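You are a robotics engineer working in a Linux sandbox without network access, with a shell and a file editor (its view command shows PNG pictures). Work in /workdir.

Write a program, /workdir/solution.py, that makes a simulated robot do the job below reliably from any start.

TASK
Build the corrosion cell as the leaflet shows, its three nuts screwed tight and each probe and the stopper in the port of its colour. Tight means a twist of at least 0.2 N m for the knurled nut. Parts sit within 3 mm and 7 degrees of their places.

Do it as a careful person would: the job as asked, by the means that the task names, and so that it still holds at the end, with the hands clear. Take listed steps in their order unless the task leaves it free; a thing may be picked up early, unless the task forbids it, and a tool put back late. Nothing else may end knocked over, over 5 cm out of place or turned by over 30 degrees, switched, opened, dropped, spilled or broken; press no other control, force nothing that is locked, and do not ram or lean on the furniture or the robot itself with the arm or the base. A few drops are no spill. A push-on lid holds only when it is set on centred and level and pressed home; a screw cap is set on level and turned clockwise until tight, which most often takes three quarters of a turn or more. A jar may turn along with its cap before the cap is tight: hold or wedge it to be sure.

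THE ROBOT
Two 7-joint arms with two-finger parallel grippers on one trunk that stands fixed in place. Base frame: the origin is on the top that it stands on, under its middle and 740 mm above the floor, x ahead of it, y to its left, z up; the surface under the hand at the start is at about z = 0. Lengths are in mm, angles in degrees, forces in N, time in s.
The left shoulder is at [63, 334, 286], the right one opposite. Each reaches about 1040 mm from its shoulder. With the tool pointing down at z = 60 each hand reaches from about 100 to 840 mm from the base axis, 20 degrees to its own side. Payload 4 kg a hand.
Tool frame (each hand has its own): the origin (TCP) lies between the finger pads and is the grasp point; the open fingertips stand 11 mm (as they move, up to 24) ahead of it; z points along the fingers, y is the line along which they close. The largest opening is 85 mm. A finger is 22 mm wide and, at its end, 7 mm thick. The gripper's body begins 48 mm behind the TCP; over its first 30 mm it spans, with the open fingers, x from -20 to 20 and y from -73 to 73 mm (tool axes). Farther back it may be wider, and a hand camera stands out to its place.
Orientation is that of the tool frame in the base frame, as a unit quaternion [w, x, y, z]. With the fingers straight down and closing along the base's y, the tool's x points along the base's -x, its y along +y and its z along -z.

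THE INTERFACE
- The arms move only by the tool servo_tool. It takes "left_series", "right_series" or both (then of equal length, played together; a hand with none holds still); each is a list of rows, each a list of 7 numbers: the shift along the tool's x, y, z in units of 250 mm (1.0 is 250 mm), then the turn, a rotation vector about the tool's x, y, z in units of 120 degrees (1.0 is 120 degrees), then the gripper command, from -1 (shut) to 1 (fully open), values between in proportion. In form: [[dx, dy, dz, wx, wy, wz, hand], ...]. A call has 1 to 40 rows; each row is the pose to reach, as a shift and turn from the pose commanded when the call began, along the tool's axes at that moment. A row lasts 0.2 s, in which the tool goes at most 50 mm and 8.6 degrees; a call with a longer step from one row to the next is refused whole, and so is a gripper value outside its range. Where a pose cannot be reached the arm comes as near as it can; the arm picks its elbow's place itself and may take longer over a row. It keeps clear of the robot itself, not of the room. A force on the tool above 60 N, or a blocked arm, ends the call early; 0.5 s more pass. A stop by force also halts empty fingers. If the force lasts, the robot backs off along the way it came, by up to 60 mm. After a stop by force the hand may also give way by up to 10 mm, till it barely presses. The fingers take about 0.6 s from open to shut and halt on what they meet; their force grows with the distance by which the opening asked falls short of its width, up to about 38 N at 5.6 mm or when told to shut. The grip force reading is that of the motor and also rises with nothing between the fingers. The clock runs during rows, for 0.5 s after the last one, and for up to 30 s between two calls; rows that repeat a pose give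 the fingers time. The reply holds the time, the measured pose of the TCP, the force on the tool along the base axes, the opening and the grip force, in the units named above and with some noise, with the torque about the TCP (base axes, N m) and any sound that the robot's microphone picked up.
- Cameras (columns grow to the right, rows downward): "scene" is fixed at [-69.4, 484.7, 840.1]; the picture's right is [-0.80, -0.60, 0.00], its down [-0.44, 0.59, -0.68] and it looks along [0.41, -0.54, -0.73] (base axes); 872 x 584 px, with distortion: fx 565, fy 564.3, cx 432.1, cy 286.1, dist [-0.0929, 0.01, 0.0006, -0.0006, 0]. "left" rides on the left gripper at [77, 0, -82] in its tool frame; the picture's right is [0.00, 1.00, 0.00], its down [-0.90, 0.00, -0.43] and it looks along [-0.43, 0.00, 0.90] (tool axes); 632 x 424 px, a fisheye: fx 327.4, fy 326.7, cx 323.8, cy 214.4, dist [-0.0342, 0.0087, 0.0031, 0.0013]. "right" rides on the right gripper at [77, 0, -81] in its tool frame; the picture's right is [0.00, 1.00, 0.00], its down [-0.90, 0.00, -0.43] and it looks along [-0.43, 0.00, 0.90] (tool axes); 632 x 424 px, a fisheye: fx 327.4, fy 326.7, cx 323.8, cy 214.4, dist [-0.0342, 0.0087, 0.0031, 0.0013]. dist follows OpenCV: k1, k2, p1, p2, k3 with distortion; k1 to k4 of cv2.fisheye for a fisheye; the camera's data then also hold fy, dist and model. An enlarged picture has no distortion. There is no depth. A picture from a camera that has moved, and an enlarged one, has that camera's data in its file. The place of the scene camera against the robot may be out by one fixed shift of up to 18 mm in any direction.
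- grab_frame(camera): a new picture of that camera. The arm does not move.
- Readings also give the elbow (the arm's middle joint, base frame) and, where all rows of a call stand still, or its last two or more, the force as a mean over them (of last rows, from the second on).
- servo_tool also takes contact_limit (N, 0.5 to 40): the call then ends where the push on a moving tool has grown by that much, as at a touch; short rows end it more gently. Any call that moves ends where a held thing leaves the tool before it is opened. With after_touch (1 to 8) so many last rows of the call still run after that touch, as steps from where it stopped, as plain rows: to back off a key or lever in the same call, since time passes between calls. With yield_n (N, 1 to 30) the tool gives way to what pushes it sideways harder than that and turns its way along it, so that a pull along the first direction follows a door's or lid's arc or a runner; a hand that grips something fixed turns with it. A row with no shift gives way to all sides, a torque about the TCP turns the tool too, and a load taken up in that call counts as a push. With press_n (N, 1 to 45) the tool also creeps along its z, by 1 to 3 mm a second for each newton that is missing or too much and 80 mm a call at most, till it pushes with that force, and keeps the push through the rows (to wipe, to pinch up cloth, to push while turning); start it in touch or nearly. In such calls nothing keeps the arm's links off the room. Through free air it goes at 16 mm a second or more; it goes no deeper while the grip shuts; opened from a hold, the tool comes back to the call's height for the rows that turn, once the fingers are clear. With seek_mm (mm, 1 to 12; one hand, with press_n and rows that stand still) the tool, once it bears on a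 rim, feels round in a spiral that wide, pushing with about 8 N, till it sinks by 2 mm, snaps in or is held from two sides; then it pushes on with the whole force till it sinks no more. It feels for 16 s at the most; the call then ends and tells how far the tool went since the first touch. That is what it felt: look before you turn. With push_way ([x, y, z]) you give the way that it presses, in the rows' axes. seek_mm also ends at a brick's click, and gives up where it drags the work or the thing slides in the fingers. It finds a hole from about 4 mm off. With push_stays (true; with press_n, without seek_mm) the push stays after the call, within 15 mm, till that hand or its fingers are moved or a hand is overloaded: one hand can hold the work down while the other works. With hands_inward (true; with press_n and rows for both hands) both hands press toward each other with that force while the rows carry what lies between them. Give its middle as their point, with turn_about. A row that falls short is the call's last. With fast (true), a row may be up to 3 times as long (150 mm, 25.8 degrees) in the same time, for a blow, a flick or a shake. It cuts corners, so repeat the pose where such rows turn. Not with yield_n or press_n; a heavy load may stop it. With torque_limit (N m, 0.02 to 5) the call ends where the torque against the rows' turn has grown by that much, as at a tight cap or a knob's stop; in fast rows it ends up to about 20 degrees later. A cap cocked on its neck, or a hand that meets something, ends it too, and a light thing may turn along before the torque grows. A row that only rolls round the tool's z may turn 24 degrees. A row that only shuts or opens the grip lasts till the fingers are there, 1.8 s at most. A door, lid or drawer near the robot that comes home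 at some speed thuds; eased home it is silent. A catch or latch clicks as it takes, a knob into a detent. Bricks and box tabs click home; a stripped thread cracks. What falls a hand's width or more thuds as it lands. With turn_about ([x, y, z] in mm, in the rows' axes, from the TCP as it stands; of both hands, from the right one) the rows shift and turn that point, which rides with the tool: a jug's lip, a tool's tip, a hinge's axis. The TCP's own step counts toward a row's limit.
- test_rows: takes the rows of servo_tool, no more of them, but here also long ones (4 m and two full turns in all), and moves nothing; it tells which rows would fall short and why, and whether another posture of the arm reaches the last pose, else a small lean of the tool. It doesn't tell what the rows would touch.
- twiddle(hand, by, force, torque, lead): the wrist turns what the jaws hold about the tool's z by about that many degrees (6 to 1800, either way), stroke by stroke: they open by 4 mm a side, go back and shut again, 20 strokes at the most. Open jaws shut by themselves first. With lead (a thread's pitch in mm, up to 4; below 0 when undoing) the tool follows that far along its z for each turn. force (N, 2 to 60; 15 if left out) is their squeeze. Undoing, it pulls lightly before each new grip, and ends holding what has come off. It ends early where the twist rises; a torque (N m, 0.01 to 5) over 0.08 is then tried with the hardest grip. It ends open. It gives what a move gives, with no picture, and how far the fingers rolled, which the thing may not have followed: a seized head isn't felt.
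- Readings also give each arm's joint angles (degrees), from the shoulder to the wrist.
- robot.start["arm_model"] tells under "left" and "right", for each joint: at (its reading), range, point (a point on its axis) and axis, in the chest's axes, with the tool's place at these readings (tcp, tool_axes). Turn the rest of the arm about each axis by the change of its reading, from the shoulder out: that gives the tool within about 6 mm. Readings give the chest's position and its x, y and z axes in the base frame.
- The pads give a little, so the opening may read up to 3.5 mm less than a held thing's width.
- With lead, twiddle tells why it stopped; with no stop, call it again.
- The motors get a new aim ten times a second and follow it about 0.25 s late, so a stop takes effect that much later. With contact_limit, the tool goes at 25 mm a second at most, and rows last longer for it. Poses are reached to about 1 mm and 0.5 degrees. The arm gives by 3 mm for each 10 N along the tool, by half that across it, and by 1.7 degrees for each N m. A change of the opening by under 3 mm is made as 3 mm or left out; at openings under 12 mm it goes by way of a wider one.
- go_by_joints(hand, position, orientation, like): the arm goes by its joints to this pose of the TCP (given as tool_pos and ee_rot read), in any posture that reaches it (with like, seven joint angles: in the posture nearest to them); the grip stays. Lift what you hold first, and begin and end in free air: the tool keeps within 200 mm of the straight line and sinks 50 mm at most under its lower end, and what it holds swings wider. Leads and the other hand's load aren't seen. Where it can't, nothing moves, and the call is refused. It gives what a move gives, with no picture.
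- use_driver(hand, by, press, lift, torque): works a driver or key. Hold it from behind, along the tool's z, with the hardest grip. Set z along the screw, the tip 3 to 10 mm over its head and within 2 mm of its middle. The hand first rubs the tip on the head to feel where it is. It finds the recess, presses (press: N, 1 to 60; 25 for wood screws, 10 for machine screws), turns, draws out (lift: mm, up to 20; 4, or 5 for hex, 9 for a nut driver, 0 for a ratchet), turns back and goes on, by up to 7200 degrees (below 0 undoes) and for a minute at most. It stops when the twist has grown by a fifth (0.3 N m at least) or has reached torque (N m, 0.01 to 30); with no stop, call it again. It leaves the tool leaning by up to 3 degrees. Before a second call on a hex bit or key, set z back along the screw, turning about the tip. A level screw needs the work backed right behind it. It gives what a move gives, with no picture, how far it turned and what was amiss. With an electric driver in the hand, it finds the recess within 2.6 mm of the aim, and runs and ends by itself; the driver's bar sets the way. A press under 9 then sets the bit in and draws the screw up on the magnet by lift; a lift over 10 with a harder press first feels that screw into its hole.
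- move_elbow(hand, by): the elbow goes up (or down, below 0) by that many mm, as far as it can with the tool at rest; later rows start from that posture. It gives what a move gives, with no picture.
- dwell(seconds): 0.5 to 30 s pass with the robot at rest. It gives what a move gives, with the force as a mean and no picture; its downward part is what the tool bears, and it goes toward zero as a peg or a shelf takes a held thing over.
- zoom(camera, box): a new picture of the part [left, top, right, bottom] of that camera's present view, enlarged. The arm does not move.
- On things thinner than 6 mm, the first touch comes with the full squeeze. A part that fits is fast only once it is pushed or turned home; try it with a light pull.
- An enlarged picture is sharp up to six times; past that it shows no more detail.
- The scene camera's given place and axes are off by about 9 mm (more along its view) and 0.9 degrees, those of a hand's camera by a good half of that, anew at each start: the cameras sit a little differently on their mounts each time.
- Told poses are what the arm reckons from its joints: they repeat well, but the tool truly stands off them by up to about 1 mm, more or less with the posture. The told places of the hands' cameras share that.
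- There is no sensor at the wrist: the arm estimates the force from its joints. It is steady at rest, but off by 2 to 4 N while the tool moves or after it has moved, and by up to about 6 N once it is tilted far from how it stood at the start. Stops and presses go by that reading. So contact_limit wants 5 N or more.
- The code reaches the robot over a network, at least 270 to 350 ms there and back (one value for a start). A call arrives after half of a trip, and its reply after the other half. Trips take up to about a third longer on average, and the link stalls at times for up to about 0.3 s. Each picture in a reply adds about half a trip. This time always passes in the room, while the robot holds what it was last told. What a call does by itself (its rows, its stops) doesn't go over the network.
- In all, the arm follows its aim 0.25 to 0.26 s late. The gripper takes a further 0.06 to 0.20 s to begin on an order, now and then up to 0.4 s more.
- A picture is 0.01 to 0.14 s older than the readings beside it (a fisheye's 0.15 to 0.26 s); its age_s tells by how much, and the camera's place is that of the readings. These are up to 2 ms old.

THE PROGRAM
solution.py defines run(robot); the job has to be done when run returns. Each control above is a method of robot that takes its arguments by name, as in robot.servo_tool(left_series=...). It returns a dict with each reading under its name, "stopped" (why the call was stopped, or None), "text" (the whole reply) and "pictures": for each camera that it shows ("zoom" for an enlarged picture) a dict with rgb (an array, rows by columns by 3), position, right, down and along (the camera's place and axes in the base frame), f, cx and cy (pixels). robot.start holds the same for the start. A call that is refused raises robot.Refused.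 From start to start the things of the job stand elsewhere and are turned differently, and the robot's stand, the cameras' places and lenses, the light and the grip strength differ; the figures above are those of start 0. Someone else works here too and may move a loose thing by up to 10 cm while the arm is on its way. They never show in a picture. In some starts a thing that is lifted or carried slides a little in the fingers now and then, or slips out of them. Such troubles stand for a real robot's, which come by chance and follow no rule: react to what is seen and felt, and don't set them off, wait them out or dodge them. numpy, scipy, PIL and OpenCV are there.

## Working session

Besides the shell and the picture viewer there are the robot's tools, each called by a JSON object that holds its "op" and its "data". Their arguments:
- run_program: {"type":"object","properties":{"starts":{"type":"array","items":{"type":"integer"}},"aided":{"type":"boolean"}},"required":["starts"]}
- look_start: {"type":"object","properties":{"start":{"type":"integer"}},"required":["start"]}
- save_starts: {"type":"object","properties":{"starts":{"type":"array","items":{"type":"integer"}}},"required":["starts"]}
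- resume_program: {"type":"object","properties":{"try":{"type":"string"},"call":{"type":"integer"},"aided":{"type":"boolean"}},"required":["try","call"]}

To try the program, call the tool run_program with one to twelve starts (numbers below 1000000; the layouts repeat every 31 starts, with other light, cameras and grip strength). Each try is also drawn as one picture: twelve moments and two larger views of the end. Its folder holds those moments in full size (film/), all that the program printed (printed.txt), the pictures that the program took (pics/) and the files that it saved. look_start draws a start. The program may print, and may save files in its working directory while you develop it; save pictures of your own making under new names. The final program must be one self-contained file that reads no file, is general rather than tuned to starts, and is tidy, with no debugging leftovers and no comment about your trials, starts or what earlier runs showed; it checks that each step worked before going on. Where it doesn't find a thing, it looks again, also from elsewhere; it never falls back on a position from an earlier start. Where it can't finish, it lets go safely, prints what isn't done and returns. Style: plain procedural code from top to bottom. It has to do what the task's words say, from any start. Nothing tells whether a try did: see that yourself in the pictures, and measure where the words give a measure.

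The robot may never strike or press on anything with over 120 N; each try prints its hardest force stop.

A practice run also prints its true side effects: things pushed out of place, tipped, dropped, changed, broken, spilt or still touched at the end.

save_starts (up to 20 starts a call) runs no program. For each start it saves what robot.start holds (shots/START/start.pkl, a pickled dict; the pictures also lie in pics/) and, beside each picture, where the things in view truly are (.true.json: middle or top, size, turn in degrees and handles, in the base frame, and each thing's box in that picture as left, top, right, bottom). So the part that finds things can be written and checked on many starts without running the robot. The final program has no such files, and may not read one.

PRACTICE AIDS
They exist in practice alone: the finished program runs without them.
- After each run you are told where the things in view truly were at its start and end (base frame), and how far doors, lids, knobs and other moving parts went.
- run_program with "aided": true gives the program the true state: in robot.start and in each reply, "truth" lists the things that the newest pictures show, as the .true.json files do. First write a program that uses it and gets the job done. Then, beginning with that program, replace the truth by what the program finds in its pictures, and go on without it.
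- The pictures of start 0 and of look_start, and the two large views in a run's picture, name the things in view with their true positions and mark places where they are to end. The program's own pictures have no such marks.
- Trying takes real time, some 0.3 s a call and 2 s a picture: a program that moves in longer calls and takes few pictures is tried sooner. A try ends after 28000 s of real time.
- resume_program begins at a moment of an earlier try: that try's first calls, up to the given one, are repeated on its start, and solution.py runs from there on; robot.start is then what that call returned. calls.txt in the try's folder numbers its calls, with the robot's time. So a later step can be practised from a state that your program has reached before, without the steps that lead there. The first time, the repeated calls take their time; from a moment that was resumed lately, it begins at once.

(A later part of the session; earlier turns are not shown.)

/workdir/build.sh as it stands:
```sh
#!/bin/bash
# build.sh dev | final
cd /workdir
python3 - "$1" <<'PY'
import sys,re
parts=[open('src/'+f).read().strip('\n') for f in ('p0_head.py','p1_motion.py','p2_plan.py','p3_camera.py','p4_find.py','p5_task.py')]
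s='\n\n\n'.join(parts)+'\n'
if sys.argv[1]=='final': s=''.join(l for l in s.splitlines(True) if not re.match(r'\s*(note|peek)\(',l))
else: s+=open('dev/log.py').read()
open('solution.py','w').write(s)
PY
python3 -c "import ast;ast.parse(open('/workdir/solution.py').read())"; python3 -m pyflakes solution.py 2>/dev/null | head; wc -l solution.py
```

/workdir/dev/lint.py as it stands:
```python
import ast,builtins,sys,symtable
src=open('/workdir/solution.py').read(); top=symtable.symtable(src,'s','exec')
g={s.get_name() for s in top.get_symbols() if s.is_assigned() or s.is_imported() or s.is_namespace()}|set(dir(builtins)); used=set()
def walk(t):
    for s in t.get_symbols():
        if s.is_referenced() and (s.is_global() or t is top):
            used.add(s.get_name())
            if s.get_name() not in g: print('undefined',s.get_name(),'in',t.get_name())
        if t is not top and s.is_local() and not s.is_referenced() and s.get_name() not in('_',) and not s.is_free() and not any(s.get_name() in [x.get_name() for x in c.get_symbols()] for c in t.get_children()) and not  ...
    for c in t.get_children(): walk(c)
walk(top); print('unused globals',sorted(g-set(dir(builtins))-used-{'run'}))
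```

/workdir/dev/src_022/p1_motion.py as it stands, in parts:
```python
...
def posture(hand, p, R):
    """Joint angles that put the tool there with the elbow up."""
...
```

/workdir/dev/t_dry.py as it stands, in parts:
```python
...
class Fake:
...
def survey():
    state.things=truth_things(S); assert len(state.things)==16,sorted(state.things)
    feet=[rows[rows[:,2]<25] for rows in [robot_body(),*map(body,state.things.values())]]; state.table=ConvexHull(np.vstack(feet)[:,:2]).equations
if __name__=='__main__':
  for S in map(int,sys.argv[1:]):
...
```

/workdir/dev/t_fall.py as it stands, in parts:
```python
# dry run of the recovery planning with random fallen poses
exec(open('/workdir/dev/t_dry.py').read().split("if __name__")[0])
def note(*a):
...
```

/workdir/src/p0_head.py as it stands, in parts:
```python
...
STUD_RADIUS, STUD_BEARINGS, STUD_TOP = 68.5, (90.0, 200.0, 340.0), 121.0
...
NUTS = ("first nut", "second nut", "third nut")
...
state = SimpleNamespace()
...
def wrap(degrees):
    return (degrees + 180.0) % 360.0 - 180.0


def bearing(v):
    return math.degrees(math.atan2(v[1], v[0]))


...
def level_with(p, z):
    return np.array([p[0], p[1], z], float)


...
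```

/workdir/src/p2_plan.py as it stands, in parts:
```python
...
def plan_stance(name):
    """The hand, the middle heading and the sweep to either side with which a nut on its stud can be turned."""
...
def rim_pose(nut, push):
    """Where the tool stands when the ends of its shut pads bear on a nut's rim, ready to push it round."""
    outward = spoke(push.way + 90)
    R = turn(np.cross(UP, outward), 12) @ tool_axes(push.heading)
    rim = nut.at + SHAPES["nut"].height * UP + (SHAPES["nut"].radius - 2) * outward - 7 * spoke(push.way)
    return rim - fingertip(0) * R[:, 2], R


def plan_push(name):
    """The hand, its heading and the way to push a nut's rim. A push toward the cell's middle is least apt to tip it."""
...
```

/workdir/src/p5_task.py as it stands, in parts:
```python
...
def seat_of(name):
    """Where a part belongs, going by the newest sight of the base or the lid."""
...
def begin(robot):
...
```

```bash
cd /workdir; cat src/p3_camera.py
```

```text
# ---------------------------------------------------------------- the hand cameras

def mount(view, correction):
    """Sets a view's camera pose from the tool's pose and a correction of the mount (a shift and a turn)."""
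    view.eye = view.p + view.R @ (CAMERA_PLACE + correction[:3])
    view.axes = view.R @ turn(correction[3:6], 1) @ CAMERA_AXES


def make_view(hand, picture, p, width):
    axes = Rotation.from_matrix(np.array([picture["right"], picture["down"], picture["along"]]).T).as_matrix()
    view = SimpleNamespace(hand=hand, picture=picture, p=np.array(p, float), R=axes @ CAMERA_AXES.T, width=width)
    view.rgb = cv2.GaussianBlur(picture["rgb"].astype(np.float32), (0, 0), 0.7)
    mount(view, state.mounts[hand])
    return view


def look(hand):
    ask("dwell", seconds=0.5)
    picture = ask("grab_frame", camera=hand)["pictures"][hand]
    return make_view(hand, picture, tool_pose(hand)[0], opening(hand))


def project(view, points):
    """Pixels of points in the base frame, by the fisheye model."""
    picture, v = view.picture, (points - view.eye) @ view.axes
    r = np.maximum(np.hypot(v[..., 0], v[..., 1]), 1e-9)
    angle = np.arctan2(r, v[..., 2])
    scale = angle * np.polyval([*picture["dist"][::-1], 1.0], angle ** 2) / r
    return v[..., :2] * scale[..., None] * [picture["f"], picture["fy"]] + [picture["cx"] - 0.5, picture["cy"] - 0.5]


def sample(image, pixels):
    """Values of an image at a two-dimensional array of pixels."""
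    return cv2.remap(image, pixels.astype(np.float32), None, cv2.INTER_LINEAR, borderMode=cv2.BORDER_REPLICATE)


def in_frame(view, pixels):
    rows, columns = view.rgb.shape[:2]
    middle = np.array([columns, rows]) / 2
    return (np.abs(pixels - middle) < middle - 4).all(-1) & (np.linalg.norm(pixels - middle, axis=-1) < 1.03 * view.picture["f"])


def solids(thing):
    """The opaque convex pieces of a thing, each as its corners."""
    if thing.kind == "base":
        pieces = [grid([-PLATE_HALF, PLATE_HALF], [-PLATE_HALF, PLATE_HALF], [0, PLATE_TOP])]
        pieces += [STUD_RADIUS * spoke(a) + drum(3.5, PLATE_TOP, STUD_TOP, 6) for a in STUD_BEARINGS]
    elif thing.kind == "holder":
        pieces = [grid(*np.outer(HOLDER_HALF, [-1, 1]), [0, HOLDER_TOP])]
    elif thing.kind == "leaflet":
        ends = [-LEAFLET_HALF, LEAFLET_HALF]
        pieces = [np.vstack([grid(ends, [0], [0]), grid(ends, [LEAFLET_DEPTH], [0, LEAFLET_TOP])])]
    elif thing.kind == "lid":
        pieces = [np.vstack([lid_rim(z, 24) for z in (0, LID_THICKNESS)]), drum(BOSS_RADIUS, LID_THICKNESS, SHAPES["lid"].height, 12)]
    else:
        pieces = [] if thing.kind == "tube" else [drum(SHAPES[thing.kind].radius + 0.5, 0, SHAPES[thing.kind].height, 12)]
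    return [on(thing, piece) for piece in pieces]


def hand_solids(view):
    margin = 1.5 if state.calibrated[view.hand] else 9.0
    return [view.p + grid(*zip(low - margin, high + margin)) @ view.R.T for low, high in hand_boxes(view.width)[:7]]


def robot_solids():
    pieces = [drum(48, 0, 60, 10), grid([-118, 74], [-30, 30], [85, 110]),
              np.vstack([circle(19, 105, 8), circle(19, 800, 8) - [180, 0, 0]])]
    return pieces + [drum(50, 0, 335, 10) + shoulder * [1, 1, 0] for shoulder in SHOULDER.values()]


def hidden(points, eye, pieces):
    """Which points lie behind one of these convex pieces, seen from the eye."""
    result = np.zeros(len(points), bool)
    rays = eye - points
    lengths = np.linalg.norm(rays, axis=1)
    for corners in pieces:
        middle = corners.mean(0)
        off_ray = np.linalg.norm(np.cross(eye - middle, rays), axis=1) / lengths
        near = np.flatnonzero(~result & (off_ray < np.linalg.norm(corners - middle, axis=1).max()))
        if len(near):
            planes = np.unique(ConvexHull(corners).equations.round(6), axis=0)
            rate = rays[near] @ planes[:, :3].T + 1e-12
            crossing = -(points[near] @ planes[:, :3].T + planes[:, 3]) / rate
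            enters = np.maximum(np.where(rate < 0, crossing, -np.inf).max(1), 1.5 / lengths[near])
            result[near] = enters < np.minimum(np.where(rate > 0, crossing, np.inf).min(1), 1.0)
    return result


def known_solids(without):
    return [piece for name, thing in state.things.items() if name != without for piece in solids(thing)]


def visible(view, points, without=None):
    """Which points a view shows, with the hand, the robot and all known things but one in the way."""
    pieces = hand_solids(view) + robot_solids() + known_solids(without)
    return in_frame(view, project(view, points)) & ~hidden(points, view.eye, pieces)


# ---------------------------------------------------------------- fitting a thing's edges to a picture

def ring_edge(radius, z, middle=(0.0, 0.0, 0.0)):
    """Edges are rows of a point and the edge's direction there."""
    count = int(np.clip(3 * radius, 16, 90))
    angles = np.arange(count) * 360.0 / count
    return np.hstack([radius * spoke(angles) + z * UP + middle, spoke(angles + 90)])


def line_edge(a, b, count):
    a, b = np.asarray(a, float), np.asarray(b, float)
    return np.hstack([a + np.outer((np.arange(count) + 0.5) / count, b - a), np.tile((b - a) / np.linalg.norm(b - a), (count, 1))])


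def loop_edge(corners, count):
    return np.vstack([line_edge(a, b, count) for a, b in zip(corners, np.roll(corners, -1, axis=0))])


def facing(edge, eye):
    """The part of an anticlockwise level outline whose wall is turned to the eye."""
    return edge[(np.cross(edge[:, 3:], UP) * (eye - edge[:, :3])).sum(1) > 0]


def flank_edges(radius, low, high, eye):
    """The two lines along which an upright cylinder curves out of sight."""
    distance = math.hypot(eye[0], eye[1])
    if distance < 1.3 * radius:
        return []
    feet = radius * spoke(bearing(eye) + np.array([-1, 1]) * math.degrees(math.acos(radius / distance)))
    return [line_edge(foot + low * UP, foot + high * UP, int(np.clip((high - low) / 3, 3, 14))) for foot in feet]


def drum_edges(radius, low, high, eye):
    """The flanks and the two rims that an upright cylinder shows to an eye."""
    top, foot = ring_edge(radius, high), ring_edge(radius, low)
    return flank_edges(radius, low, high, eye) + [top if eye[2] > high else facing(top, eye), foot if eye[2] < low else facing(foot, eye)]


def round_outline(thing, eye):
    """The edges of a disc, a cap, a nut or a probe. A hub or a rod shows only where it has fallen over."""
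    kind, radius, height = thing.kind, SHAPES[thing.kind].radius, SHAPES[thing.kind].height
    if thing.in_port:
        return drum_edges(radius, height - 9, height, eye)[:-1]
    head = (radius, HUB_HEIGHT if kind == "nut" else 0.0, height)
    edges = drum_edges(*head, eye)
    if kind in ("nut", "probe") and lie_of(thing):
        stem = (HUB_RADIUS, 0.0, HUB_HEIGHT) if kind == "nut" else (ROD_RADIUS, -rod_of(thing.name), 0.0)
        pairs = (np.vstack(edges), stem), (np.vstack(drum_edges(*stem, eye)), head)
        edges = [rows[~hidden(rows[:, :3], eye, [drum(*other, 16)])] for rows, other in pairs]
    if kind in BORES and eye[2] > height:
        edges += [ring_edge(BORES[kind], height)]
    if kind in BORES and eye[2] < -0.7 * math.hypot(eye[0], eye[1]):
        edges += [ring_edge(*ring) for ring in RECESSES[kind]]
    return edges


def outline(thing, eye):
    """The edges that a thing shows to an eye, both in the thing's own frame."""
    square = np.array([[-1, -1, 0], [1, -1, 0], [1, 1, 0], [-1, 1, 0]], float)
    if thing.kind == "base":
        rim = loop_edge(square * PLATE_HALF, 30)
        edges = [rim + [0, 0, PLATE_TOP, 0, 0, 0], facing(rim, eye), ring_edge(RING_RADIUS, RING_TOP)]
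    elif thing.kind == "holder":
        edges = [loop_edge(square * [*HOLDER_HALF, 0] + HOLDER_TOP * UP, 25)]
    elif thing.kind == "leaflet":
        edges = [loop_edge(np.array([[-LEAFLET_HALF, 0, 0], [LEAFLET_HALF, 0, 0], [LEAFLET_HALF, LEAFLET_DEPTH, LEAFLET_TOP],
                                     [-LEAFLET_HALF, LEAFLET_DEPTH, LEAFLET_TOP]]), 40)]
    elif thing.kind == "lid":
        radius = SHAPES["lid"].radius
        half = math.sqrt(radius ** 2 - LID_FLAT ** 2)
        rim = ring_edge(radius, LID_THICKNESS)
        rim = np.vstack([rim[rim[:, 1] > -LID_FLAT], line_edge([-half, -LID_FLAT, LID_THICKNESS], [half, -LID_FLAT, LID_THICKNESS], 18)])
        edges = [rim, ring_edge(PAINT_RADIUS, SHAPES["lid"].height)]
        edges += [ring_edge(PAINT_RADIUS, LID_THICKNESS, PORT_RADIUS * spoke(port)) for _, _, port in PROBES.values() if port]
        edges += [ring_edge(STUD_HOLE, LID_THICKNESS, STUD_RADIUS * spoke(stud)) for stud in STUD_BEARINGS]
        edges = [edge + [0, 0, PAINT_RISE, 0, 0, 0] for edge in edges]
    elif thing.kind == "tube":
        outer, height = SHAPES["tube"].radius, SHAPES["tube"].height
        edges = [ring_edge(radius, z) for radius in (outer, TUBE_BORE) for z in (0, height)] + flank_edges(outer, 0, height, eye)
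    else:
        edges = round_outline(thing, eye)
    return np.vstack(edges)


def edge_profiles(view, points, directions, reach):
    """Across each edge point, the picture's change of colour per pixel, in half-pixel steps out to reach."""
    pixels = project(view, points)
    along = project(view, points + 0.5 * directions) - pixels
    along /= np.maximum(np.linalg.norm(along, axis=1, keepdims=True), 1e-9)
    across = along[:, ::-1] * [1, -1]
    steps = np.arange(-2 * reach - 1, 2 * reach + 2) / 2
    places = pixels[:, None] + steps[:, None] * across[:, None]
    colours = sum(sample(view.rgb, places + k * along[:, None]) for k in (-1.5, 0, 1.5)) / 3
    gain = max(1.0, 135 / math.exp(state.table_tone[view.hand][0]))  # For a dark picture.
    change = gain * np.linalg.norm(colours[:, 2:] - colours[:, :-2], axis=2)
    return pixels, across, ndimage.gaussian_filter1d(change, 1.0, axis=1)


def sureness(change):
    return change ** 2 / (change ** 2 + 5.0 ** 2)


def find_edges(view, points, directions):
    """The picture's edge next to each edge point: its pixel, its normal and how sure it is."""
    pixels, across, change = edge_profiles(view, points, directions, 3)
    before, here, after = change[:, :-2], change[:, 1:-1], change[:, 2:]
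    steps = np.arange(-5, 6) / 2
    merit = np.where((here > before) & (here >= after), here / (1 + (steps / 1.5) ** 2), 0)
    best = np.arange(len(points)), merit.argmax(1)
    bend = np.minimum(before[best] - 2 * here[best] + after[best], -1e-6)
    offset = steps[best[1]] + np.clip(0.25 * (before[best] - after[best]) / bend, -0.25, 0.25)
    return pixels + offset[:, None] * across, across, sureness(here[best]) * (merit[best] > 0)


def nudged(thing, freedoms, amounts, pivot):
    """A copy of a thing, shifted and turned about the pivot by these amounts of its freedoms."""
    twist = amounts @ np.array([freedom.way for freedom in freedoms])
    R, result = turn(twist[3:], 1), copy_of(thing)
    result.at, result.axes = pivot + R @ (thing.at - pivot) + twist[:3], R @ thing.axes
    return result


def shift(way, search, spread=50.0):
    """A freedom of a fit: how far to search along it, and how far the thing is expected to stray."""
    return SimpleNamespace(way=np.r_[way, 0, 0, 0], search=search, spread=spread)


def swivel(axis, search, spread=50.0):
    return SimpleNamespace(way=np.r_[0, 0, 0, axis], search=search, spread=spread)


def seen_edges(thing, view):
    """The edges of a thing that a view can show, in the thing's frame, and their share of all its edges."""
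    edges = outline(thing, thing.axes.T @ (view.eye - thing.at))
    points = on(thing, edges[:, :3])
    shown = visible(view, points, thing.name)
    if thing.kind in ("base", "lid"):
        shown &= ~hidden(points, view.eye, solids(thing)[1:])
    return edges[shown], shown.mean()


def fit_edges(thing, views, freedoms, pivot=None):
    """Moves a copy of a thing along its freedoms until its edges lie on those in the pictures.

    The copy's support is the share of its visible edges that the pictures bear out; its count tells how many are visible.
    """
    pivot = thing.at if pivot is None else pivot
    seen = [(view, *seen_edges(thing, view)) for view in views]
    seen = [(view, edges) for view, edges, share in seen if share > 0.15]
    amounts, unit = np.zeros(len(freedoms)), np.eye(len(freedoms))
    if not seen:
        return SimpleNamespace(**{**vars(thing), "support": 0.0, "count": 0})

    def pixels_at(trial):
        moved = nudged(thing, freedoms, trial, pivot)
        return np.vstack([project(view, on(moved, edges[:, :3])) for view, edges in seen])

    def slopes_at(trial, across):
        return np.stack([((pixels_at(trial + 0.1 * e) - pixels_at(trial)) * across).sum(1) * 10 for e in unit], 1)

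    def gather(function, trial, *extra):
        moved = nudged(thing, freedoms, trial, pivot)
        found = [function(view, on(moved, edges[:, :3]), edges[:, 3:] @ moved.axes.T, *extra) for view, edges in seen]
        return [np.concatenate(column) for column in zip(*found)]

    search, spread = np.array([[freedom.search, freedom.spread] for freedom in freedoms], float).T
    slopes = slopes_at(amounts, gather(edge_profiles, amounts, 1)[1])
    reach = int(min((np.abs(slopes) @ search).max(), 60)) + 2
    change = gather(edge_profiles, amounts, reach)[2]
    merit = np.sqrt(np.maximum(change - ndimage.uniform_filter1d(change, 21, axis=1), 0).clip(0, 25))
    counts = np.clip(np.ceil(search * np.abs(slopes).max(0)), 0, (12, 12, 12, 8, 4, 2, 2)[np.count_nonzero(search)]).astype(int)
    merit = ndimage.gaussian_filter1d(merit, max(0.5, (search * np.abs(slopes).max(0) / np.maximum(counts, 1)).max()), axis=1)
    trials = np.stack(np.meshgrid(*[np.arange(-n, n + 1) * s / max(n, 1) for s, n in zip(search, counts)]), -1).reshape(-1, len(freedoms))
    columns = np.rint(2 * (trials @ slopes.T + reach)).astype(int).clip(0, 4 * reach)
    scores = merit[np.arange(len(merit)), columns].mean(1)
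    amounts = trials[np.argmax(scores * np.exp(-0.02 * ((trials / spread) ** 2).sum(1)))]
    for _ in range(4):
        found, across, sure = gather(find_edges, amounts)
        for _ in range(2):
            miss, slopes = ((found - pixels_at(amounts)) * across).sum(1), slopes_at(amounts, across)
            weights = sure / (1 + (miss / 0.6) ** 2) * 40 / len(miss)
            normal = slopes.T @ (weights[:, None] * slopes) + np.diag(spread ** -2)
            amounts = amounts + np.linalg.solve(normal, slopes.T @ (weights * miss) - amounts / spread ** 2)
    result = nudged(thing, freedoms, amounts, pivot)
    result.support, result.count = float((sure * (np.abs(miss) < 1.0)).mean()), len(miss)
    return result


def sliding(thing, search, search_turn=4.0):
    """The freedoms of a thing on a level surface."""
    keyed = thing.kind in ("lid", *FIXTURES) or lie_of(thing) == 90
    return [shift([1, 0, 0], search), shift([0, 1, 0], search)] + [swivel(UP, search_turn, search_turn + 1)] * keyed


def fit_mount(hand, views):
    """Finds how the camera truly sits on a hand, from its views of the base, and tells whether they agree."""
    base = state.things["base"]
    freedoms, spread = sliding(base, 0), np.array([6, 6, 6, 0.6, 0.6, 0.6])
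    fits = [fit_edges(fit_edges(base, [view], sliding(base, 20) + [shift(UP, 0, 8)]), [view],
                      sliding(base, 3, 1) + [shift(UP, 6, 8)]) for view in views]
    pairs = [(view, fit) for view, fit in zip(views, fits) if fit.support > 0.4]
    if len(pairs) < 4:
        return False
    x = np.r_[state.mounts[hand], 0, 0, 0]
    for _ in range(3):
        matches = []
        for view, fit in pairs:
            edges = seen_edges(fit, view)[0]
            matches.append((view, edges[:, :3], *find_edges(view, on(fit, edges[:, :3]), edges[:, 3:] @ fit.axes.T)))

        def misses(trial):
            moved, rows = nudged(base, freedoms, trial[6:], base.at), [trial[:6] / spread]
            for view, points, found, across, sure in matches:
                mount(view, trial[:6])
                rows.append(sure * ((found - project(view, on(moved, points))) * across).sum(1))
            return np.concatenate(rows)

        x = least_squares(misses, least_squares(misses, x, loss="soft_l1").x, loss="cauchy", f_scale=0.6).x
        miss = np.median(np.abs(misses(x)))
        pairs = [(view, nudged(base, freedoms, x[6:], base.at)) for view, _ in pairs]
    if miss > 0.6:
        return False
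    state.mounts[hand], state.calibrated[hand], state.things["base"] = x[:6], True, pairs[0][1]
    note("mount", hand, miss, len(pairs), x)
    return True
```

```bash
cd /workdir; cat src/p4_find.py
```

```text
# ---------------------------------------------------------------- finding things by their colours

def tone_of(rgb):
    """Log brightness, log red over green and log blue over green."""
    return np.log(np.stack([rgb.mean(-1), rgb[..., 0] / rgb[..., 1], rgb[..., 2] / rgb[..., 1]], -1))


def tones(view):
    """The picture's tones. Notes the table's tone too, which stands in for views that show too little of the table."""
    if not hasattr(view, "tones"):
        view.tones = tone_of(cv2.GaussianBlur(view.rgb, (0, 0), 0.8) + 1)
        places = grid(np.arange(60, 480, 12), np.arange(-380, 440, 12), [0])
        places = places[visible(view, places)]
        if len(places) > 150 or view.hand not in state.table_tone:
            state.table_tone[view.hand] = np.median(sample(view.tones, project(view, places)[None])[0], axis=0)
        view.table_tone = state.table_tone[view.hand]
    return view.tones


def likeness(view, colour):
    """How well each pixel matches a colour, from 0 to 1. The mirror disc has no colour of its own, only an edge.

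    A colour is reckoned in several shades, since it fades where a bright picture clips.
    """
    tone = tones(view)
    if colour == "edge":
        slope = np.hypot(*np.gradient(tone[..., 0]))
        return slope ** 2 / (slope ** 2 + 0.02 ** 2)
    middle, spread = np.array(COLOURS[colour])
    brightness, red, blue = np.exp(view.table_tone + middle)
    rgb = np.array([red, 1, blue]) * 3 * brightness / (red + 1 + blue)
    shades = tone_of(np.minimum(np.outer(np.exp(np.linspace(-0.3, 0.3, 13)), rgb), 256))
    misses = [tone[..., 0] - shades[6, 0]] + [tone[..., k] - np.interp(tone[..., 0], shades[:, 0], shades[:, k]) for k in (1, 2)]
    return np.exp(-0.5 * sum((miss / s) ** 2 for miss, s in zip(misses, spread))).astype(np.float32)


def band(inner, outer, z):
    return np.vstack([circle(radius, z, int(3 * radius) + 6) for radius in np.linspace(inner, outer, 4)])


def paint_of(thing):
    return PROBES[thing.name][0] if thing.kind == "probe" else PAINTS[thing.kind]


def template(thing):
    """Where a thing shows a colour (weight above 0) and where it does not: a list of colour, level points, weight."""
    kind = thing.kind
    side = np.linspace(-1, 1, 30)
    plate, rim = grid(side, side, [0]), np.vstack([grid(side, [-1, 1], [0]), grid([-1, 1], side, [0])])
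    if kind == "base":
        word = grid(np.arange(-24, 25, 2), [-76, -74, -72], [PLATE_TOP])
        return [("plate", 80 * plate + PLATE_TOP * UP, 0.7), ("plate", 96 * rim + PLATE_TOP * UP, -0.7),
                ("plate", word, -0.15), ("brass", circle(23, RING_TOP, 60), 0.5)]
    if kind == "holder":
        top = np.array([*HOLDER_HALF, 0])
        return [("grey", 0.9 * top * plate + HOLDER_TOP * UP, 0.6), ("grey", (top + 25) * rim + HOLDER_TOP * UP, -0.6),
                ("edge", top * rim + HOLDER_TOP * UP, 0.8), ("edge", (top - 9) * rim + HOLDER_TOP * UP, -0.8)]
    if kind == "leaflet":
        slope, across = np.array([0, LEAFLET_DEPTH / LEAFLET_TOP, 1]), grid(np.arange(-200, 201, 5), [0], [0])
        beside = grid([-240, -230, -220, 220, 230, 240], [0], [0])
        layers = [("cream", across - [0, 15, 0], -0.3), ("cream", across + (LEAFLET_TOP + 20) * slope, -0.2)]
        for z in (10, LEAFLET_TOP / 2, LEAFLET_TOP - 10):
            layers += [("cream", across + z * slope, 0.4), ("cream", beside + z * slope, -0.2)]
        return layers
    if kind == "lid":
        rings = [(f"{paint} ring", PORT_RADIUS * spoke(port) + band(7, 11, LID_THICKNESS), 0.25)
                 for paint, _, port in PROBES.values() if f"{paint} ring" in COLOURS]
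        return rings + [("white", band(52, 64, LID_THICKNESS), 0.5), ("white", band(92, 100, LID_THICKNESS), -0.5)]
    shape, colour = SHAPES[kind], paint_of(thing)
    if lie_of(thing) == 90:
        inner, outer = min(shape.radius, shape.height / 2), math.hypot(shape.radius, shape.height / 2)
        return [(colour, band(1, 0.8 * inner, shape.radius), 1.0), (colour, band(outer + 6, outer + 13, shape.radius), -1.0)]
    if kind == "tube":
        return [(colour, band(48, 56, 40), 1.2), (colour, band(85, 100, 40), -0.6), (colour, band(2, 20, 40), -0.6)]
    if kind == "disc":
        return [(colour, circle(shape.radius, shape.height, 60), 1.3), (colour, band(2, 13, shape.height), -1.0),
                (colour, band(30, 38, shape.height), -0.5)]
    return [(colour, band(BORES.get(kind, 2) + 2, shape.radius - 2, shape.height), 1.0),
            (colour, band(shape.radius + 9, shape.radius + 16, shape.height), -1.0)]


def colour_map(views, colour, z):
    """A plan of the level z: how well each cell matches the colour in the views that show it."""
    cells = grid(MAP_X, MAP_Y, [z]).reshape(len(MAP_X), len(MAP_Y), 3)
    total, weight = np.zeros((2, len(MAP_X), len(MAP_Y)), np.float32)
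    for view in views:
        coarse = cells[1::3, 1::3].reshape(-1, 3)
        shown = visible(view, coarse) * (400 / np.linalg.norm(coarse - view.eye, axis=1)) ** 3
        shown = cv2.resize(shown.reshape(cells[1::3, 1::3].shape[:2]), total.shape[::-1])
        total += shown * sample(likeness(view, colour), project(view, cells))
        weight += shown
    return total / (weight + 0.1)


def candidates(name, views, level=0.0, lie=0, lift=0.0):
    """The free places at a level over which the views, laid over each other, look most like that thing."""
    thing = laid(name, level * UP, lie)
    layers, maps = template(thing), {}
    for colour, points, _ in layers:
        if (colour, points[0, 2]) not in maps:
            maps[colour, points[0, 2]] = colour_map(views, colour, level + lift + points[0, 2])
    yaws = {"base": np.arange(0, 360, 6), "lid": np.arange(0, 360, 10), "holder": np.arange(0, 180, 5),
            "leaflet": np.arange(-160, -19, 4)}.get(thing.kind, [0])
    scores = np.zeros((len(yaws), len(MAP_X), len(MAP_Y)), np.float32)
    for score, yaw in zip(scores, yaws):
        for colour, points, weight in layers:
            cells = np.rint((points @ turn(UP, yaw).T)[:, :2] / MAP_STEP).astype(int)
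            reach = np.abs(cells).max()
            kernel = np.zeros((2 * reach + 1, 2 * reach + 1), np.float32)
            np.add.at(kernel, tuple((cells + reach).T), weight / len(points))
            score += cv2.filter2D(maps[colour, points[0, 2]], -1, kernel, borderType=cv2.BORDER_CONSTANT)
    places, found = grid(MAP_X, MAP_Y, [level]), []
    best = scores.max(0).ravel() * is_free(places)
    while len(found) < 4 and best.max() > max(0.15, 0.55 * found[0].score if found else 0):
        i = best.argmax()
        found.append(new_thing(name, places[i] + lift * UP, yaws[scores.reshape(len(yaws), -1)[:, i].argmax()]))
        found[-1].score = float(best[i])
        best[np.linalg.norm(places - places[i], axis=1) < (1.8 * SHAPES[thing.kind].radius if thing.kind in SHAPES else 100)] = 0
    return found


def is_free(places):
    """Which places lie on the table, the base, the holder or the lid, and have no known thing on them."""
    faces, sky = [solids(thing)[0] for thing in state.things.values() if thing.kind in ("base", "holder", "lid")], 1e6 * UP
    return ~hidden(places + 3 * UP, sky, known_solids(None)) & ((places[:, 2] < 3) | hidden(places - 3 * UP, sky, faces))


def best_views(thing, views):
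    worth = [seen_edges(thing, view)[1] / np.linalg.norm(view.eye - thing.at) for view in views]
    return [views[i] for i in np.argsort(worth)[::-1][:3]]


def locate(name, views):
    """Looks for a thing where it stands before the work, and notes it where the views bear it out best."""
    fits = []
    for spot in candidates(name, views, HOLDER_TOP if name in PROBES else 0.0):
        nearest = best_views(spot, views)
        fit = fit_edges(fit_edges(spot, nearest, sliding(spot, 10, 5)), nearest, sliding(spot, 2, 1))
        note("candidate", name, fit.at, yaw_of(fit), fit.score, fit.support)
        if fit.support > LEAST_SUPPORT[fit.kind] and is_free(fit.at[None])[0]:
            fits.append(fit)
    if fits:
        state.things[name] = max(fits, key=lambda fit: fit.score * fit.support ** 2)


def has_its_colour(thing, views):
    shape, colour = SHAPES[thing.kind], paint_of(thing)
    points = on(thing, circle(max(0.7 * shape.radius, shape.wall), 0.75 * shape.height, 24))
    return colour == "edge" or np.median([sample(likeness(view, colour), project(view, points)[None]).mean() for view in views]) > 0.1


def stands_in_port(probe, view):
    """Whether the top of a probe's handle shows where it belongs. Its edges tell little against the port's ring."""
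    top = on(probe, circle(0.77 * SHAPES["probe"].radius, SHAPES["probe"].height, 24))
    share = (sample(likeness(view, paint_of(probe)), project(view, top)[None]) > 0.1).mean()
    note("in_port", probe.name, share)
    return share > 0.55


def adopt(fit):
    """Notes a fit as the thing's place, if the pictures bear it out."""
    note("fit", fit.name, fit.at, fit.at - state.things[fit.name].at, yaw_of(fit), tilt_of(fit), fit.support)
    if fit.support < LEAST_SUPPORT[fit.kind]:
        return False
    state.things[fit.name].at, state.things[fit.name].axes = fit.at, fit.axes
    return True


def sight(name, view, either_way_up=False):
    """Measures anew where a resting thing is; tells whether it is still there."""
    thing = state.things[name]
    freedoms = sliding(thing, 8, 2) + [shift(UP, 0, 1.0)] * (thing.kind in ("base", "lid"))
    fit = fit_edges(thing, [view], freedoms)
    if either_way_up and thing.kind in UPENDED_BONUS and lie_of(thing) != 90:
        both = fit, fit_edges(upended(thing), [view], freedoms)
        fit = max(both, key=lambda fit: fit.support + UPENDED_BONUS[fit.kind] * (lie_of(fit) == 180))
    return (thing.kind != "probe" or has_its_colour(fit, [view])) and adopt(fit)


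def move_cell(before):
    """Takes all that is in the cell along with the one part whose place has just been measured anew."""
    after = state.things[before.name]
    swivelled = after.axes @ before.axes.T
    for part in [state.things[name] for name in state.cell if name != before.name]:
        part.at, part.axes = after.at + swivelled @ (part.at - before.at), swivelled @ part.axes


def sight_cell(view):
    """Measures anew where the cell is, by its lid or else by its base."""
    before = copy_of(state.things["lid" if "lid" in state.cell else "base"])
    seen = sight(before.name, view)
    move_cell(before)
    return seen


def sight_height(name, view, play=0.3):
    """Measures anew how high a thing is that can only move up and down: on a stud or between the fingers."""
    thing = state.things[name]
    return adopt(fit_edges(thing, [view], [shift(UP, 12, 5.0), shift([1, 0, 0], play, play), shift([0, 1, 0], play, play)]))


def sight_held(name, view):
    """Measures anew how a thing sits between the fingers. The lid's weight can also swing it."""
    if name != "lid":
        return sight_height(name, view)
    ahead, across = spoke(heading_of(view.R)), view.R[:, 1]
    freedoms = [shift(UP, 12, 8), shift(ahead, 0, 2), shift(across, 0, 1), swivel(across, 8, 4), swivel(ahead, 0, 2), swivel(UP, 8, 4)]
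    return adopt(fit_edges(state.things[name], [view], freedoms, pivot=view.p + 20 * view.R[:, 2]))


# ---------------------------------------------------------------- surveying the table

def sweep(radius, twist=0.0):
    """Views of the whole table from high up, three from each hand."""
    views = []
    for hand in HANDS:
        for outward in (-55, -5, 40):
            if travel(hand, *around(hand, outward, radius, 420, twist, lean=-14)):
                note("survey", hand, outward)
                views.append(look(hand))
    return views


def views_over(hand, at, stations, most=math.inf):
    """Views of a place from stations over it, each a height, a twist of the hand and a shift along the tool's x and y."""
    views, rows = [], obstacles()
    for z, twist, x, y in stations:
        R = tool_axes(bearing(at - SHOULDER[hand]) + twist)
        p, R = within_reach(hand, level_with(at + R @ [x, y, 0], z), R)
        if len(views) < most and clearance(p, R, 85, UP, rows) > 15 and (swing if views and z > 214 else travel)(hand, p, R):
            note("cal", hand, z, twist)
            views.append(look(hand))
    return views


def calibrate(views):
    """Finds the base roughly, and then on it how both cameras sit. Adds the views taken for that."""
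    stations = [(330, -90, 0, -70), (330, 0, -70, 0), (330, 90, 40, 70), (215, 120, 0, 30),
                (215, 60, -60, -30), (215, 0, 20, -30), (215, -60, -60, 30), (215, -120, 0, 0)]
    for base in candidates("base", views)[:2]:
        state.things["base"] = base
        for hand in HANDS[::-1]:
            if not state.calibrated[hand]:
                close = views_over(hand, base.at, stations)
                if not fit_mount(hand, close):
                    break
                views += close
        del state.things["base"]
    for view in views:
        mount(view, state.mounts[view.hand])
    return all(state.calibrated.values())


def locate_all(names, views):
    """Looks for those of these things that are not known; tells whether all are known then."""
    for name in names:
        if name not in state.things:
            locate(name, views)
    return all(name in state.things for name in names)


def survey():
    """Finds the whole kit, looking again from elsewhere for what is missing."""
    names = [*FIXTURES, "lid", "cap", "tube", *NUTS, "disc", *PROBES]
    views = [make_view(hand, state.robot.start["pictures"][hand], tool_pose(hand)[0], opening(hand)) for hand in HANDS]
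    for hand in HANDS:
        p, R = state.aim[hand]
        move(hand, level_with(p, max(p[2], 400)), step=40)
    for radius, twist in SWEEPS:
        views += sweep(radius, twist)
        if (all(state.calibrated.values()) or calibrate(views)) and locate_all(names, views):
            feet = [rows[rows[:, 2] < 25] for rows in [robot_body(), *map(body, state.things.values())]]
            state.table = ConvexHull(np.vstack(feet)[:, :2]).equations
            return
    raise Unfinished("not found: " + ", ".join(name for name in names if name not in state.things))


# ---------------------------------------------------------------- finding what was moved or has fallen

def tumbling(thing):
    """The freedoms of a thing that may rest on anything."""
    tips = [swivel(UP, 0, 5), swivel(thing.axes[:, 1], 12, 15)] if lie_of(thing) == 90 else [swivel(axis, 10, 10) for axis in np.eye(3)[:2]]
    return [shift([1, 0, 0], 0, 5), shift([0, 1, 0], 0, 5), shift(UP, 10, 10), *tips] + [swivel(UP, 0, 5)] * (thing.kind == "lid")


def guesses(spot, lies):
    """The ways in which a thing can rest at a spot with these lies: flat, lying, or with one side up on something."""
    flat = [laid(spot.name, spot.at, lie, yaw=yaw_of(spot)) for lie in lies if lie != 90]
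    lying = [laid(spot.name, spot.at, 90, toward) for toward in range(0, 360, 15) if 90 in lies]
    propped = [laid(spot.name, spot.at, abs(lie - 10), toward, yaw_of(spot)) for lie in lies if lie != 90 for toward in range(0, 360, 45)]
    return flat + lying + propped * (spot.kind != "probe")


def likely_spots(name, views):
    """Where the colours hint at a thing on all that it can have fallen on, the best first: each a score and guesses."""
    thing, spots = new_thing(name, [0, 0, 0]), []
    for level in [0.0, PLATE_TOP, HOLDER_TOP] + [lid.at[2] + LID_THICKNESS for lid in state.things.values() if lid.kind == "lid"]:
        if thing.kind == "probe":  # It lies, stands on its rod, or has its rod in a hole.
            ways = [(90, 0.0, (90,)), (0, rod_of(name), (0,))] + ([(0, 0.0, (0,))] if level > rod_of(name) + 5 else [])
        else:
            ways = [(lie, 0.0, SHAPES[thing.kind].lies) for lie in SHAPES[thing.kind].lies[:2]]
        for lie, lift, lies in ways:
            spots += [(spot.score, guesses(spot, lies)) for spot in candidates(name, views, level, lie, lift)]
    return sorted([spot for spot in spots if off_table(spot[1][0].at) < 180], key=lambda spot: -spot[0])


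def is_buried(thing):
    """Whether a thing would be inside the holder or the leaflet, but for a rod in its hole."""
    points = np.array([middle_of(thing), on(thing, -rod_of(thing.name) * UP) if lie_of(thing) == 90 else middle_of(thing)])
    return hidden(points, 1e6 * UP, [solids(state.things[name])[0] for name in ("holder", "leaflet")]).any()


def evidence(fit):
    """How much speaks for a fit. One that is not propped up is the likelier."""
    if is_buried(fit):
        return -math.inf
    level = min(abs(tilt_of(fit) - lie) for lie in (0, 90, 180)) < 0.01
    return (fit.support - LEAST_SUPPORT[fit.kind] * (0.84 if level else 1.0)) * fit.count


def fit_fallen(guessed, views):
    """Of these ways for a thing to rest, the one that the views bear out best."""
    views, floor = best_views(guessed[0], views), underside(guessed[0]) - 1 - SHAPES[guessed[0].kind].radius / 25
    fits = loose = sorted([fit_edges(guess, views, sliding(guess, 10, 8), middle_of(guess)) for guess in guessed], key=evidence)[::-1]
    for most in (5, 2) if len(fits) > 1 else ():
        loose = sorted([fit_edges(fit, views, tumbling(fit), middle_of(fit)) for fit in loose[:most]], key=evidence)[::-1]
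        fits = fits + [fit for fit in loose if underside(fit) > floor]
    best = max(fits, key=evidence)
    note("candidate", best.name, guessed[0].at, "best", middle_of(best), tilt_of(best), best.support, best.count)
    return best


def close_views(thing):
    """Views of a thing from close by and from three sides."""
    shape, at, views = SHAPES[thing.kind], middle_of(thing), []
    height = max(170, at[2] + 100 + shape.radius)
    for hand in sorted(HANDS, key=lambda hand: abs(apart(at, SHOULDER[hand]) - 420)):
        if len(views) < 3:
            set_opening(hand, 85)
            views += views_over(hand, at, [(height, twist, x, 0) for x in (20, 90) for twist in (0, 110, -110, 55, -55)], 3 - len(views))
    return views


def is_genuine(fit, views):
    """Whether a fit has its thing's colour, and is not some known thing. The disc's empty seat looks much like the disc."""
    middle = middle_of(fit)
    if is_buried(fit) or (fit.name == "disc" and apart(middle, state.things["base"].at) < 12 and middle[2] < PLATE_TOP + 5):
        return False
    others = [thing for thing in state.things.values() if thing.kind in ("nut", "probe")]
    return all(np.linalg.norm(middle - middle_of(other)) > 15 for other in others) and has_its_colour(fit, best_views(fit, views))


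def is_new(guessed, earlier):
    return all(len(guessed) != len(other) or np.linalg.norm(guessed[0].at - other[0].at) > 8 for other in earlier)


def search(lost, views, tried):
    """Looks for a thing where it was and wherever it can have fallen, then at the likeliest new spots from close by."""
    options, fits = [], []
    for score, guessed in [(0.6, [lost])] + likely_spots(lost.name, views):
        if len(options) < 9 and is_new(guessed, tried + [other for _, _, other in options]):
            fit = fit_fallen(guessed, views)
            options.append((score * fit.support ** 2 * math.sqrt(fit.count) * (0.2 + is_genuine(fit, views)), fit, guessed))
    for _, rough, guessed in sorted(options, key=lambda option: -option[0])[:3]:
        views += close_views(rough)
        tried.append(guessed)
        fit = fit_fallen(guessed, views)
        if fit.support > LEAST_SUPPORT[fit.kind] and is_genuine(fit, views):
            fits.append(fit)
            if fit.support > 1.6 * LEAST_SUPPORT[fit.kind]:
                break
    return fits


def find_again(name, hand):
    """Looks for a thing that may not be where it was: first from over that place, then all over the table."""
    note("find_again", name)
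    rise(hand)
    set_opening(hand, 85)
    lost, moved, tried, fits = state.things.pop(name), [], [], []
    views = views_over(hand, lost.at, [(330, twist, x, y) for twist, x, y in ((0, -60, 0), (70, -30, 90), (-70, -30, -90))])
    if name == "base":
        moved = [name]
    elif name in PROBES and views and apart(lost.at, state.things["holder"].at) < HOLDER_HALF[0] and not sight("holder", views[0]):
        moved = ["holder"] + [other for other in PROBES if other not in (name, *state.cell)]
        state.things = {other: thing for other, thing in state.things.items() if other not in moved}
    for more in (None, *SWEEPS):
        views += sweep(*more) if more else []
        if locate_all(moved, views):
            if name in moved:
                return
            fits += search(lost, views, tried)
            if any(fit.support > 1.35 * LEAST_SUPPORT[fit.kind] for fit in fits):
                break
    if not fits:
        raise Unfinished(f"the {name} is nowhere to be seen")
    state.things[name] = max(fits, key=evidence)
    note("found", name, state.things[name].at, state.things[name].axes[:, 2], state.things[name].support)
```

```bash
cd /workdir; export OMP_NUM_THREADS=1; cat > dev/t_push.py <<'E'
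import sys
sys.argv=sys.argv[:1]
exec(open('/workdir/dev/t_dry.py').read().replace("if __name__=='__main__':","if False:"))
for S in range(20):
    r=Fake(); begin(r); survey()
    base=state.things['base']
    for n in ('disc','cap','tube','lid'):
        g=seat_of(n); state.things[n].at,state.things[n].axes=g.at,g.axes
    for n,s in zip(NUTS,STUD_BEARINGS):
        state.studs[n]=s; state.things[n].at=level_with(seat_of(n).at,104)
    out=[]
    for n in NUTS:
        try:
            pu=plan_push(n); st=plan_stance(n); p,R=rim_pose(state.things[n],pu)
            out.append('%s %4d c%4.1f st %s %d j%s'%(pu.hand[0],wrap(pu.way-bearing(base.at-state.things[n].at)),pu.cost,st.hand[0],st.sweep,posture(pu.hand,p,R)[4:].round().astype(int).tolist()))
        except Unfinished as e: out.append(str(e))
    print(S,base.at[:2].round(),' | '.join(out),flush=True)
E
time python3 dev/t_push.py
```

```text
0 [ 326. -121.] l    0 c 1.8 st r 90 j[-14, 55, 25] | r    0 c 1.8 st l 90 j[19, 40, -24] | r    0 c 1.7 st r 90 j[-18, 41, -3]
1 [324. 163.] r  -30 c 3.2 st l 90 j[-13, 64, -13] | r   15 c 3.0 st r 90 j[6, 77, -63] | l    0 c 1.7 st l 90 j[17, 46, -15]
2 [203.  45.] r    0 c 2.1 st r 90 j[-13, 34, -43] | l    0 c 2.0 st r 90 j[-16, 43, 38] | l    0 c 1.7 st r 90 j[18, 36, 13]
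3 [ 295. -236.] r    0 c 1.8 st r 90 j[-17, 44, 24] | l    0 c 1.6 st l 90 j[-14, 56, -1] | l  -45 c 6.5 st r 90 j[6, 57, 61]
4 [310. -98.] l  -15 c 2.4 st r 90 j[-13, 37, -41] | l    0 c 1.6 st l 90 j[13, 64, -9] | r    0 c 2.1 st r 90 j[-12, 57, 42]
5 [296.  93.] r    0 c 2.0 st l 90 j[-12, 43, -38] | r    0 c 2.3 st l 90 j[-8, 75, 52] | r    0 c 1.7 st r 90 j[17, 46, -11]
6 [249.  68.] r    0 c 1.8 st l 90 j[16, 47, -24] | r   15 c 2.2 st r 90 j[-14, 40, -29] | l  -15 c 2.3 st r 90 j[-17, 42, 35]
7 [341. 172.] r    0 c 1.7 st r 90 j[14, 56, -13] | l    0 c 2.0 st l 90 j[13, 54, -38] | l    0 c 2.1 st r 90 j[-14, 45, 46]
8 [298. -13.] r    0 c 1.8 st l 90 j[-16, 40, -21] | l    0 c 1.9 st r 90 j[-15, 49, 34] | r    0 c 1.7 st r 90 j[20, 37, -3]
9 [283.  -1.] l    0 c 1.7 st r 90 j[16, 44, 11] | r    0 c 1.7 st r 90 j[-16, 43, -12] | l    0 c 1.7 st l 90 j[-19, 34, -12]
10 [279. -41.] l    0 c 1.7 st l 90 j[15, 47, 11] | r    0 c 1.7 st l 90 j[-17, 41, -8] | l    0 c 1.8 st r 90 j[-18, 35, -17]
11 [235. 211.] r    0 c 1.9 st r 90 j[-12, 56, -31] | r  -60 c 9.1 st r 30 j[-13, 70, 8] | r    0 c 1.6 st r 90 j[15, 49, 6]
12 [306. -40.] r    0 c 1.8 st l 90 j[-16, 39, -19] | l    0 c 1.9 st r 90 j[-14, 51, 35] | r    0 c 1.7 st l 90 j[20, 36, -3]
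13 [376.  10.] l    0 c 1.7 st l 90 j[-18, 37, -11] | l    0 c 1.7 st r 90 j[15, 47, 16] | r    0 c 1.7 st r 90 j[-13, 64, 21]
14 [ 277. -112.] l    0 c 2.0 st l 90 j[-12, 57, 39] | r    0 c 2.2 st l 90 j[13, 45, -49] | r    0 c 1.8 st l 90 j[-18, 32, -22]
15 [212.  30.] l    0 c 2.1 st l 90 j[-15, 45, 42] | l   15 c 2.3 st r 90 j[17, 30, 32] | r    0 c 2.2 st r 90 j[-13, 32, -46]
16 [299.  10.] r    0 c 1.8 st r 90 j[-15, 40, -27] | l    0 c 2.0 st l 90 j[-14, 49, 40] | r    0 c 1.7 st l 90 j[19, 40, -7]
17 [308.  95.] l    0 c 2.1 st l 90 j[11, 57, -44] | r    0 c 2.1 st l 90 j[-9, 76, 45] | r    0 c 1.7 st r 90 j[16, 50, -20]
18 [ 338. -136.] r    0 c 1.8 st r 90 j[20, 38, -18] | r    0 c 1.9 st r 90 j[-17, 34, -25] | l    0 c 1.7 st l 90 j[-14, 56, 22]
19 [208. -33.] l    0 c 1.8 st r 90 j[-17, 43, 25] | l    0 c 2.1 st l 90 j[13, 33, 41] | r    0 c 1.9 st l 90 j[-17, 33, -26]
real	0m4.364s
user	0m4.082s
sys	0m0.135s
```

```bash
cd /workdir; cp -r src dev/src_040; ./build.sh dev; python3 dev/lint.py | grep -v "unused local"; awk 'length>150' src/*.py | head
```

```text
1956 solution.py
unused globals []
```

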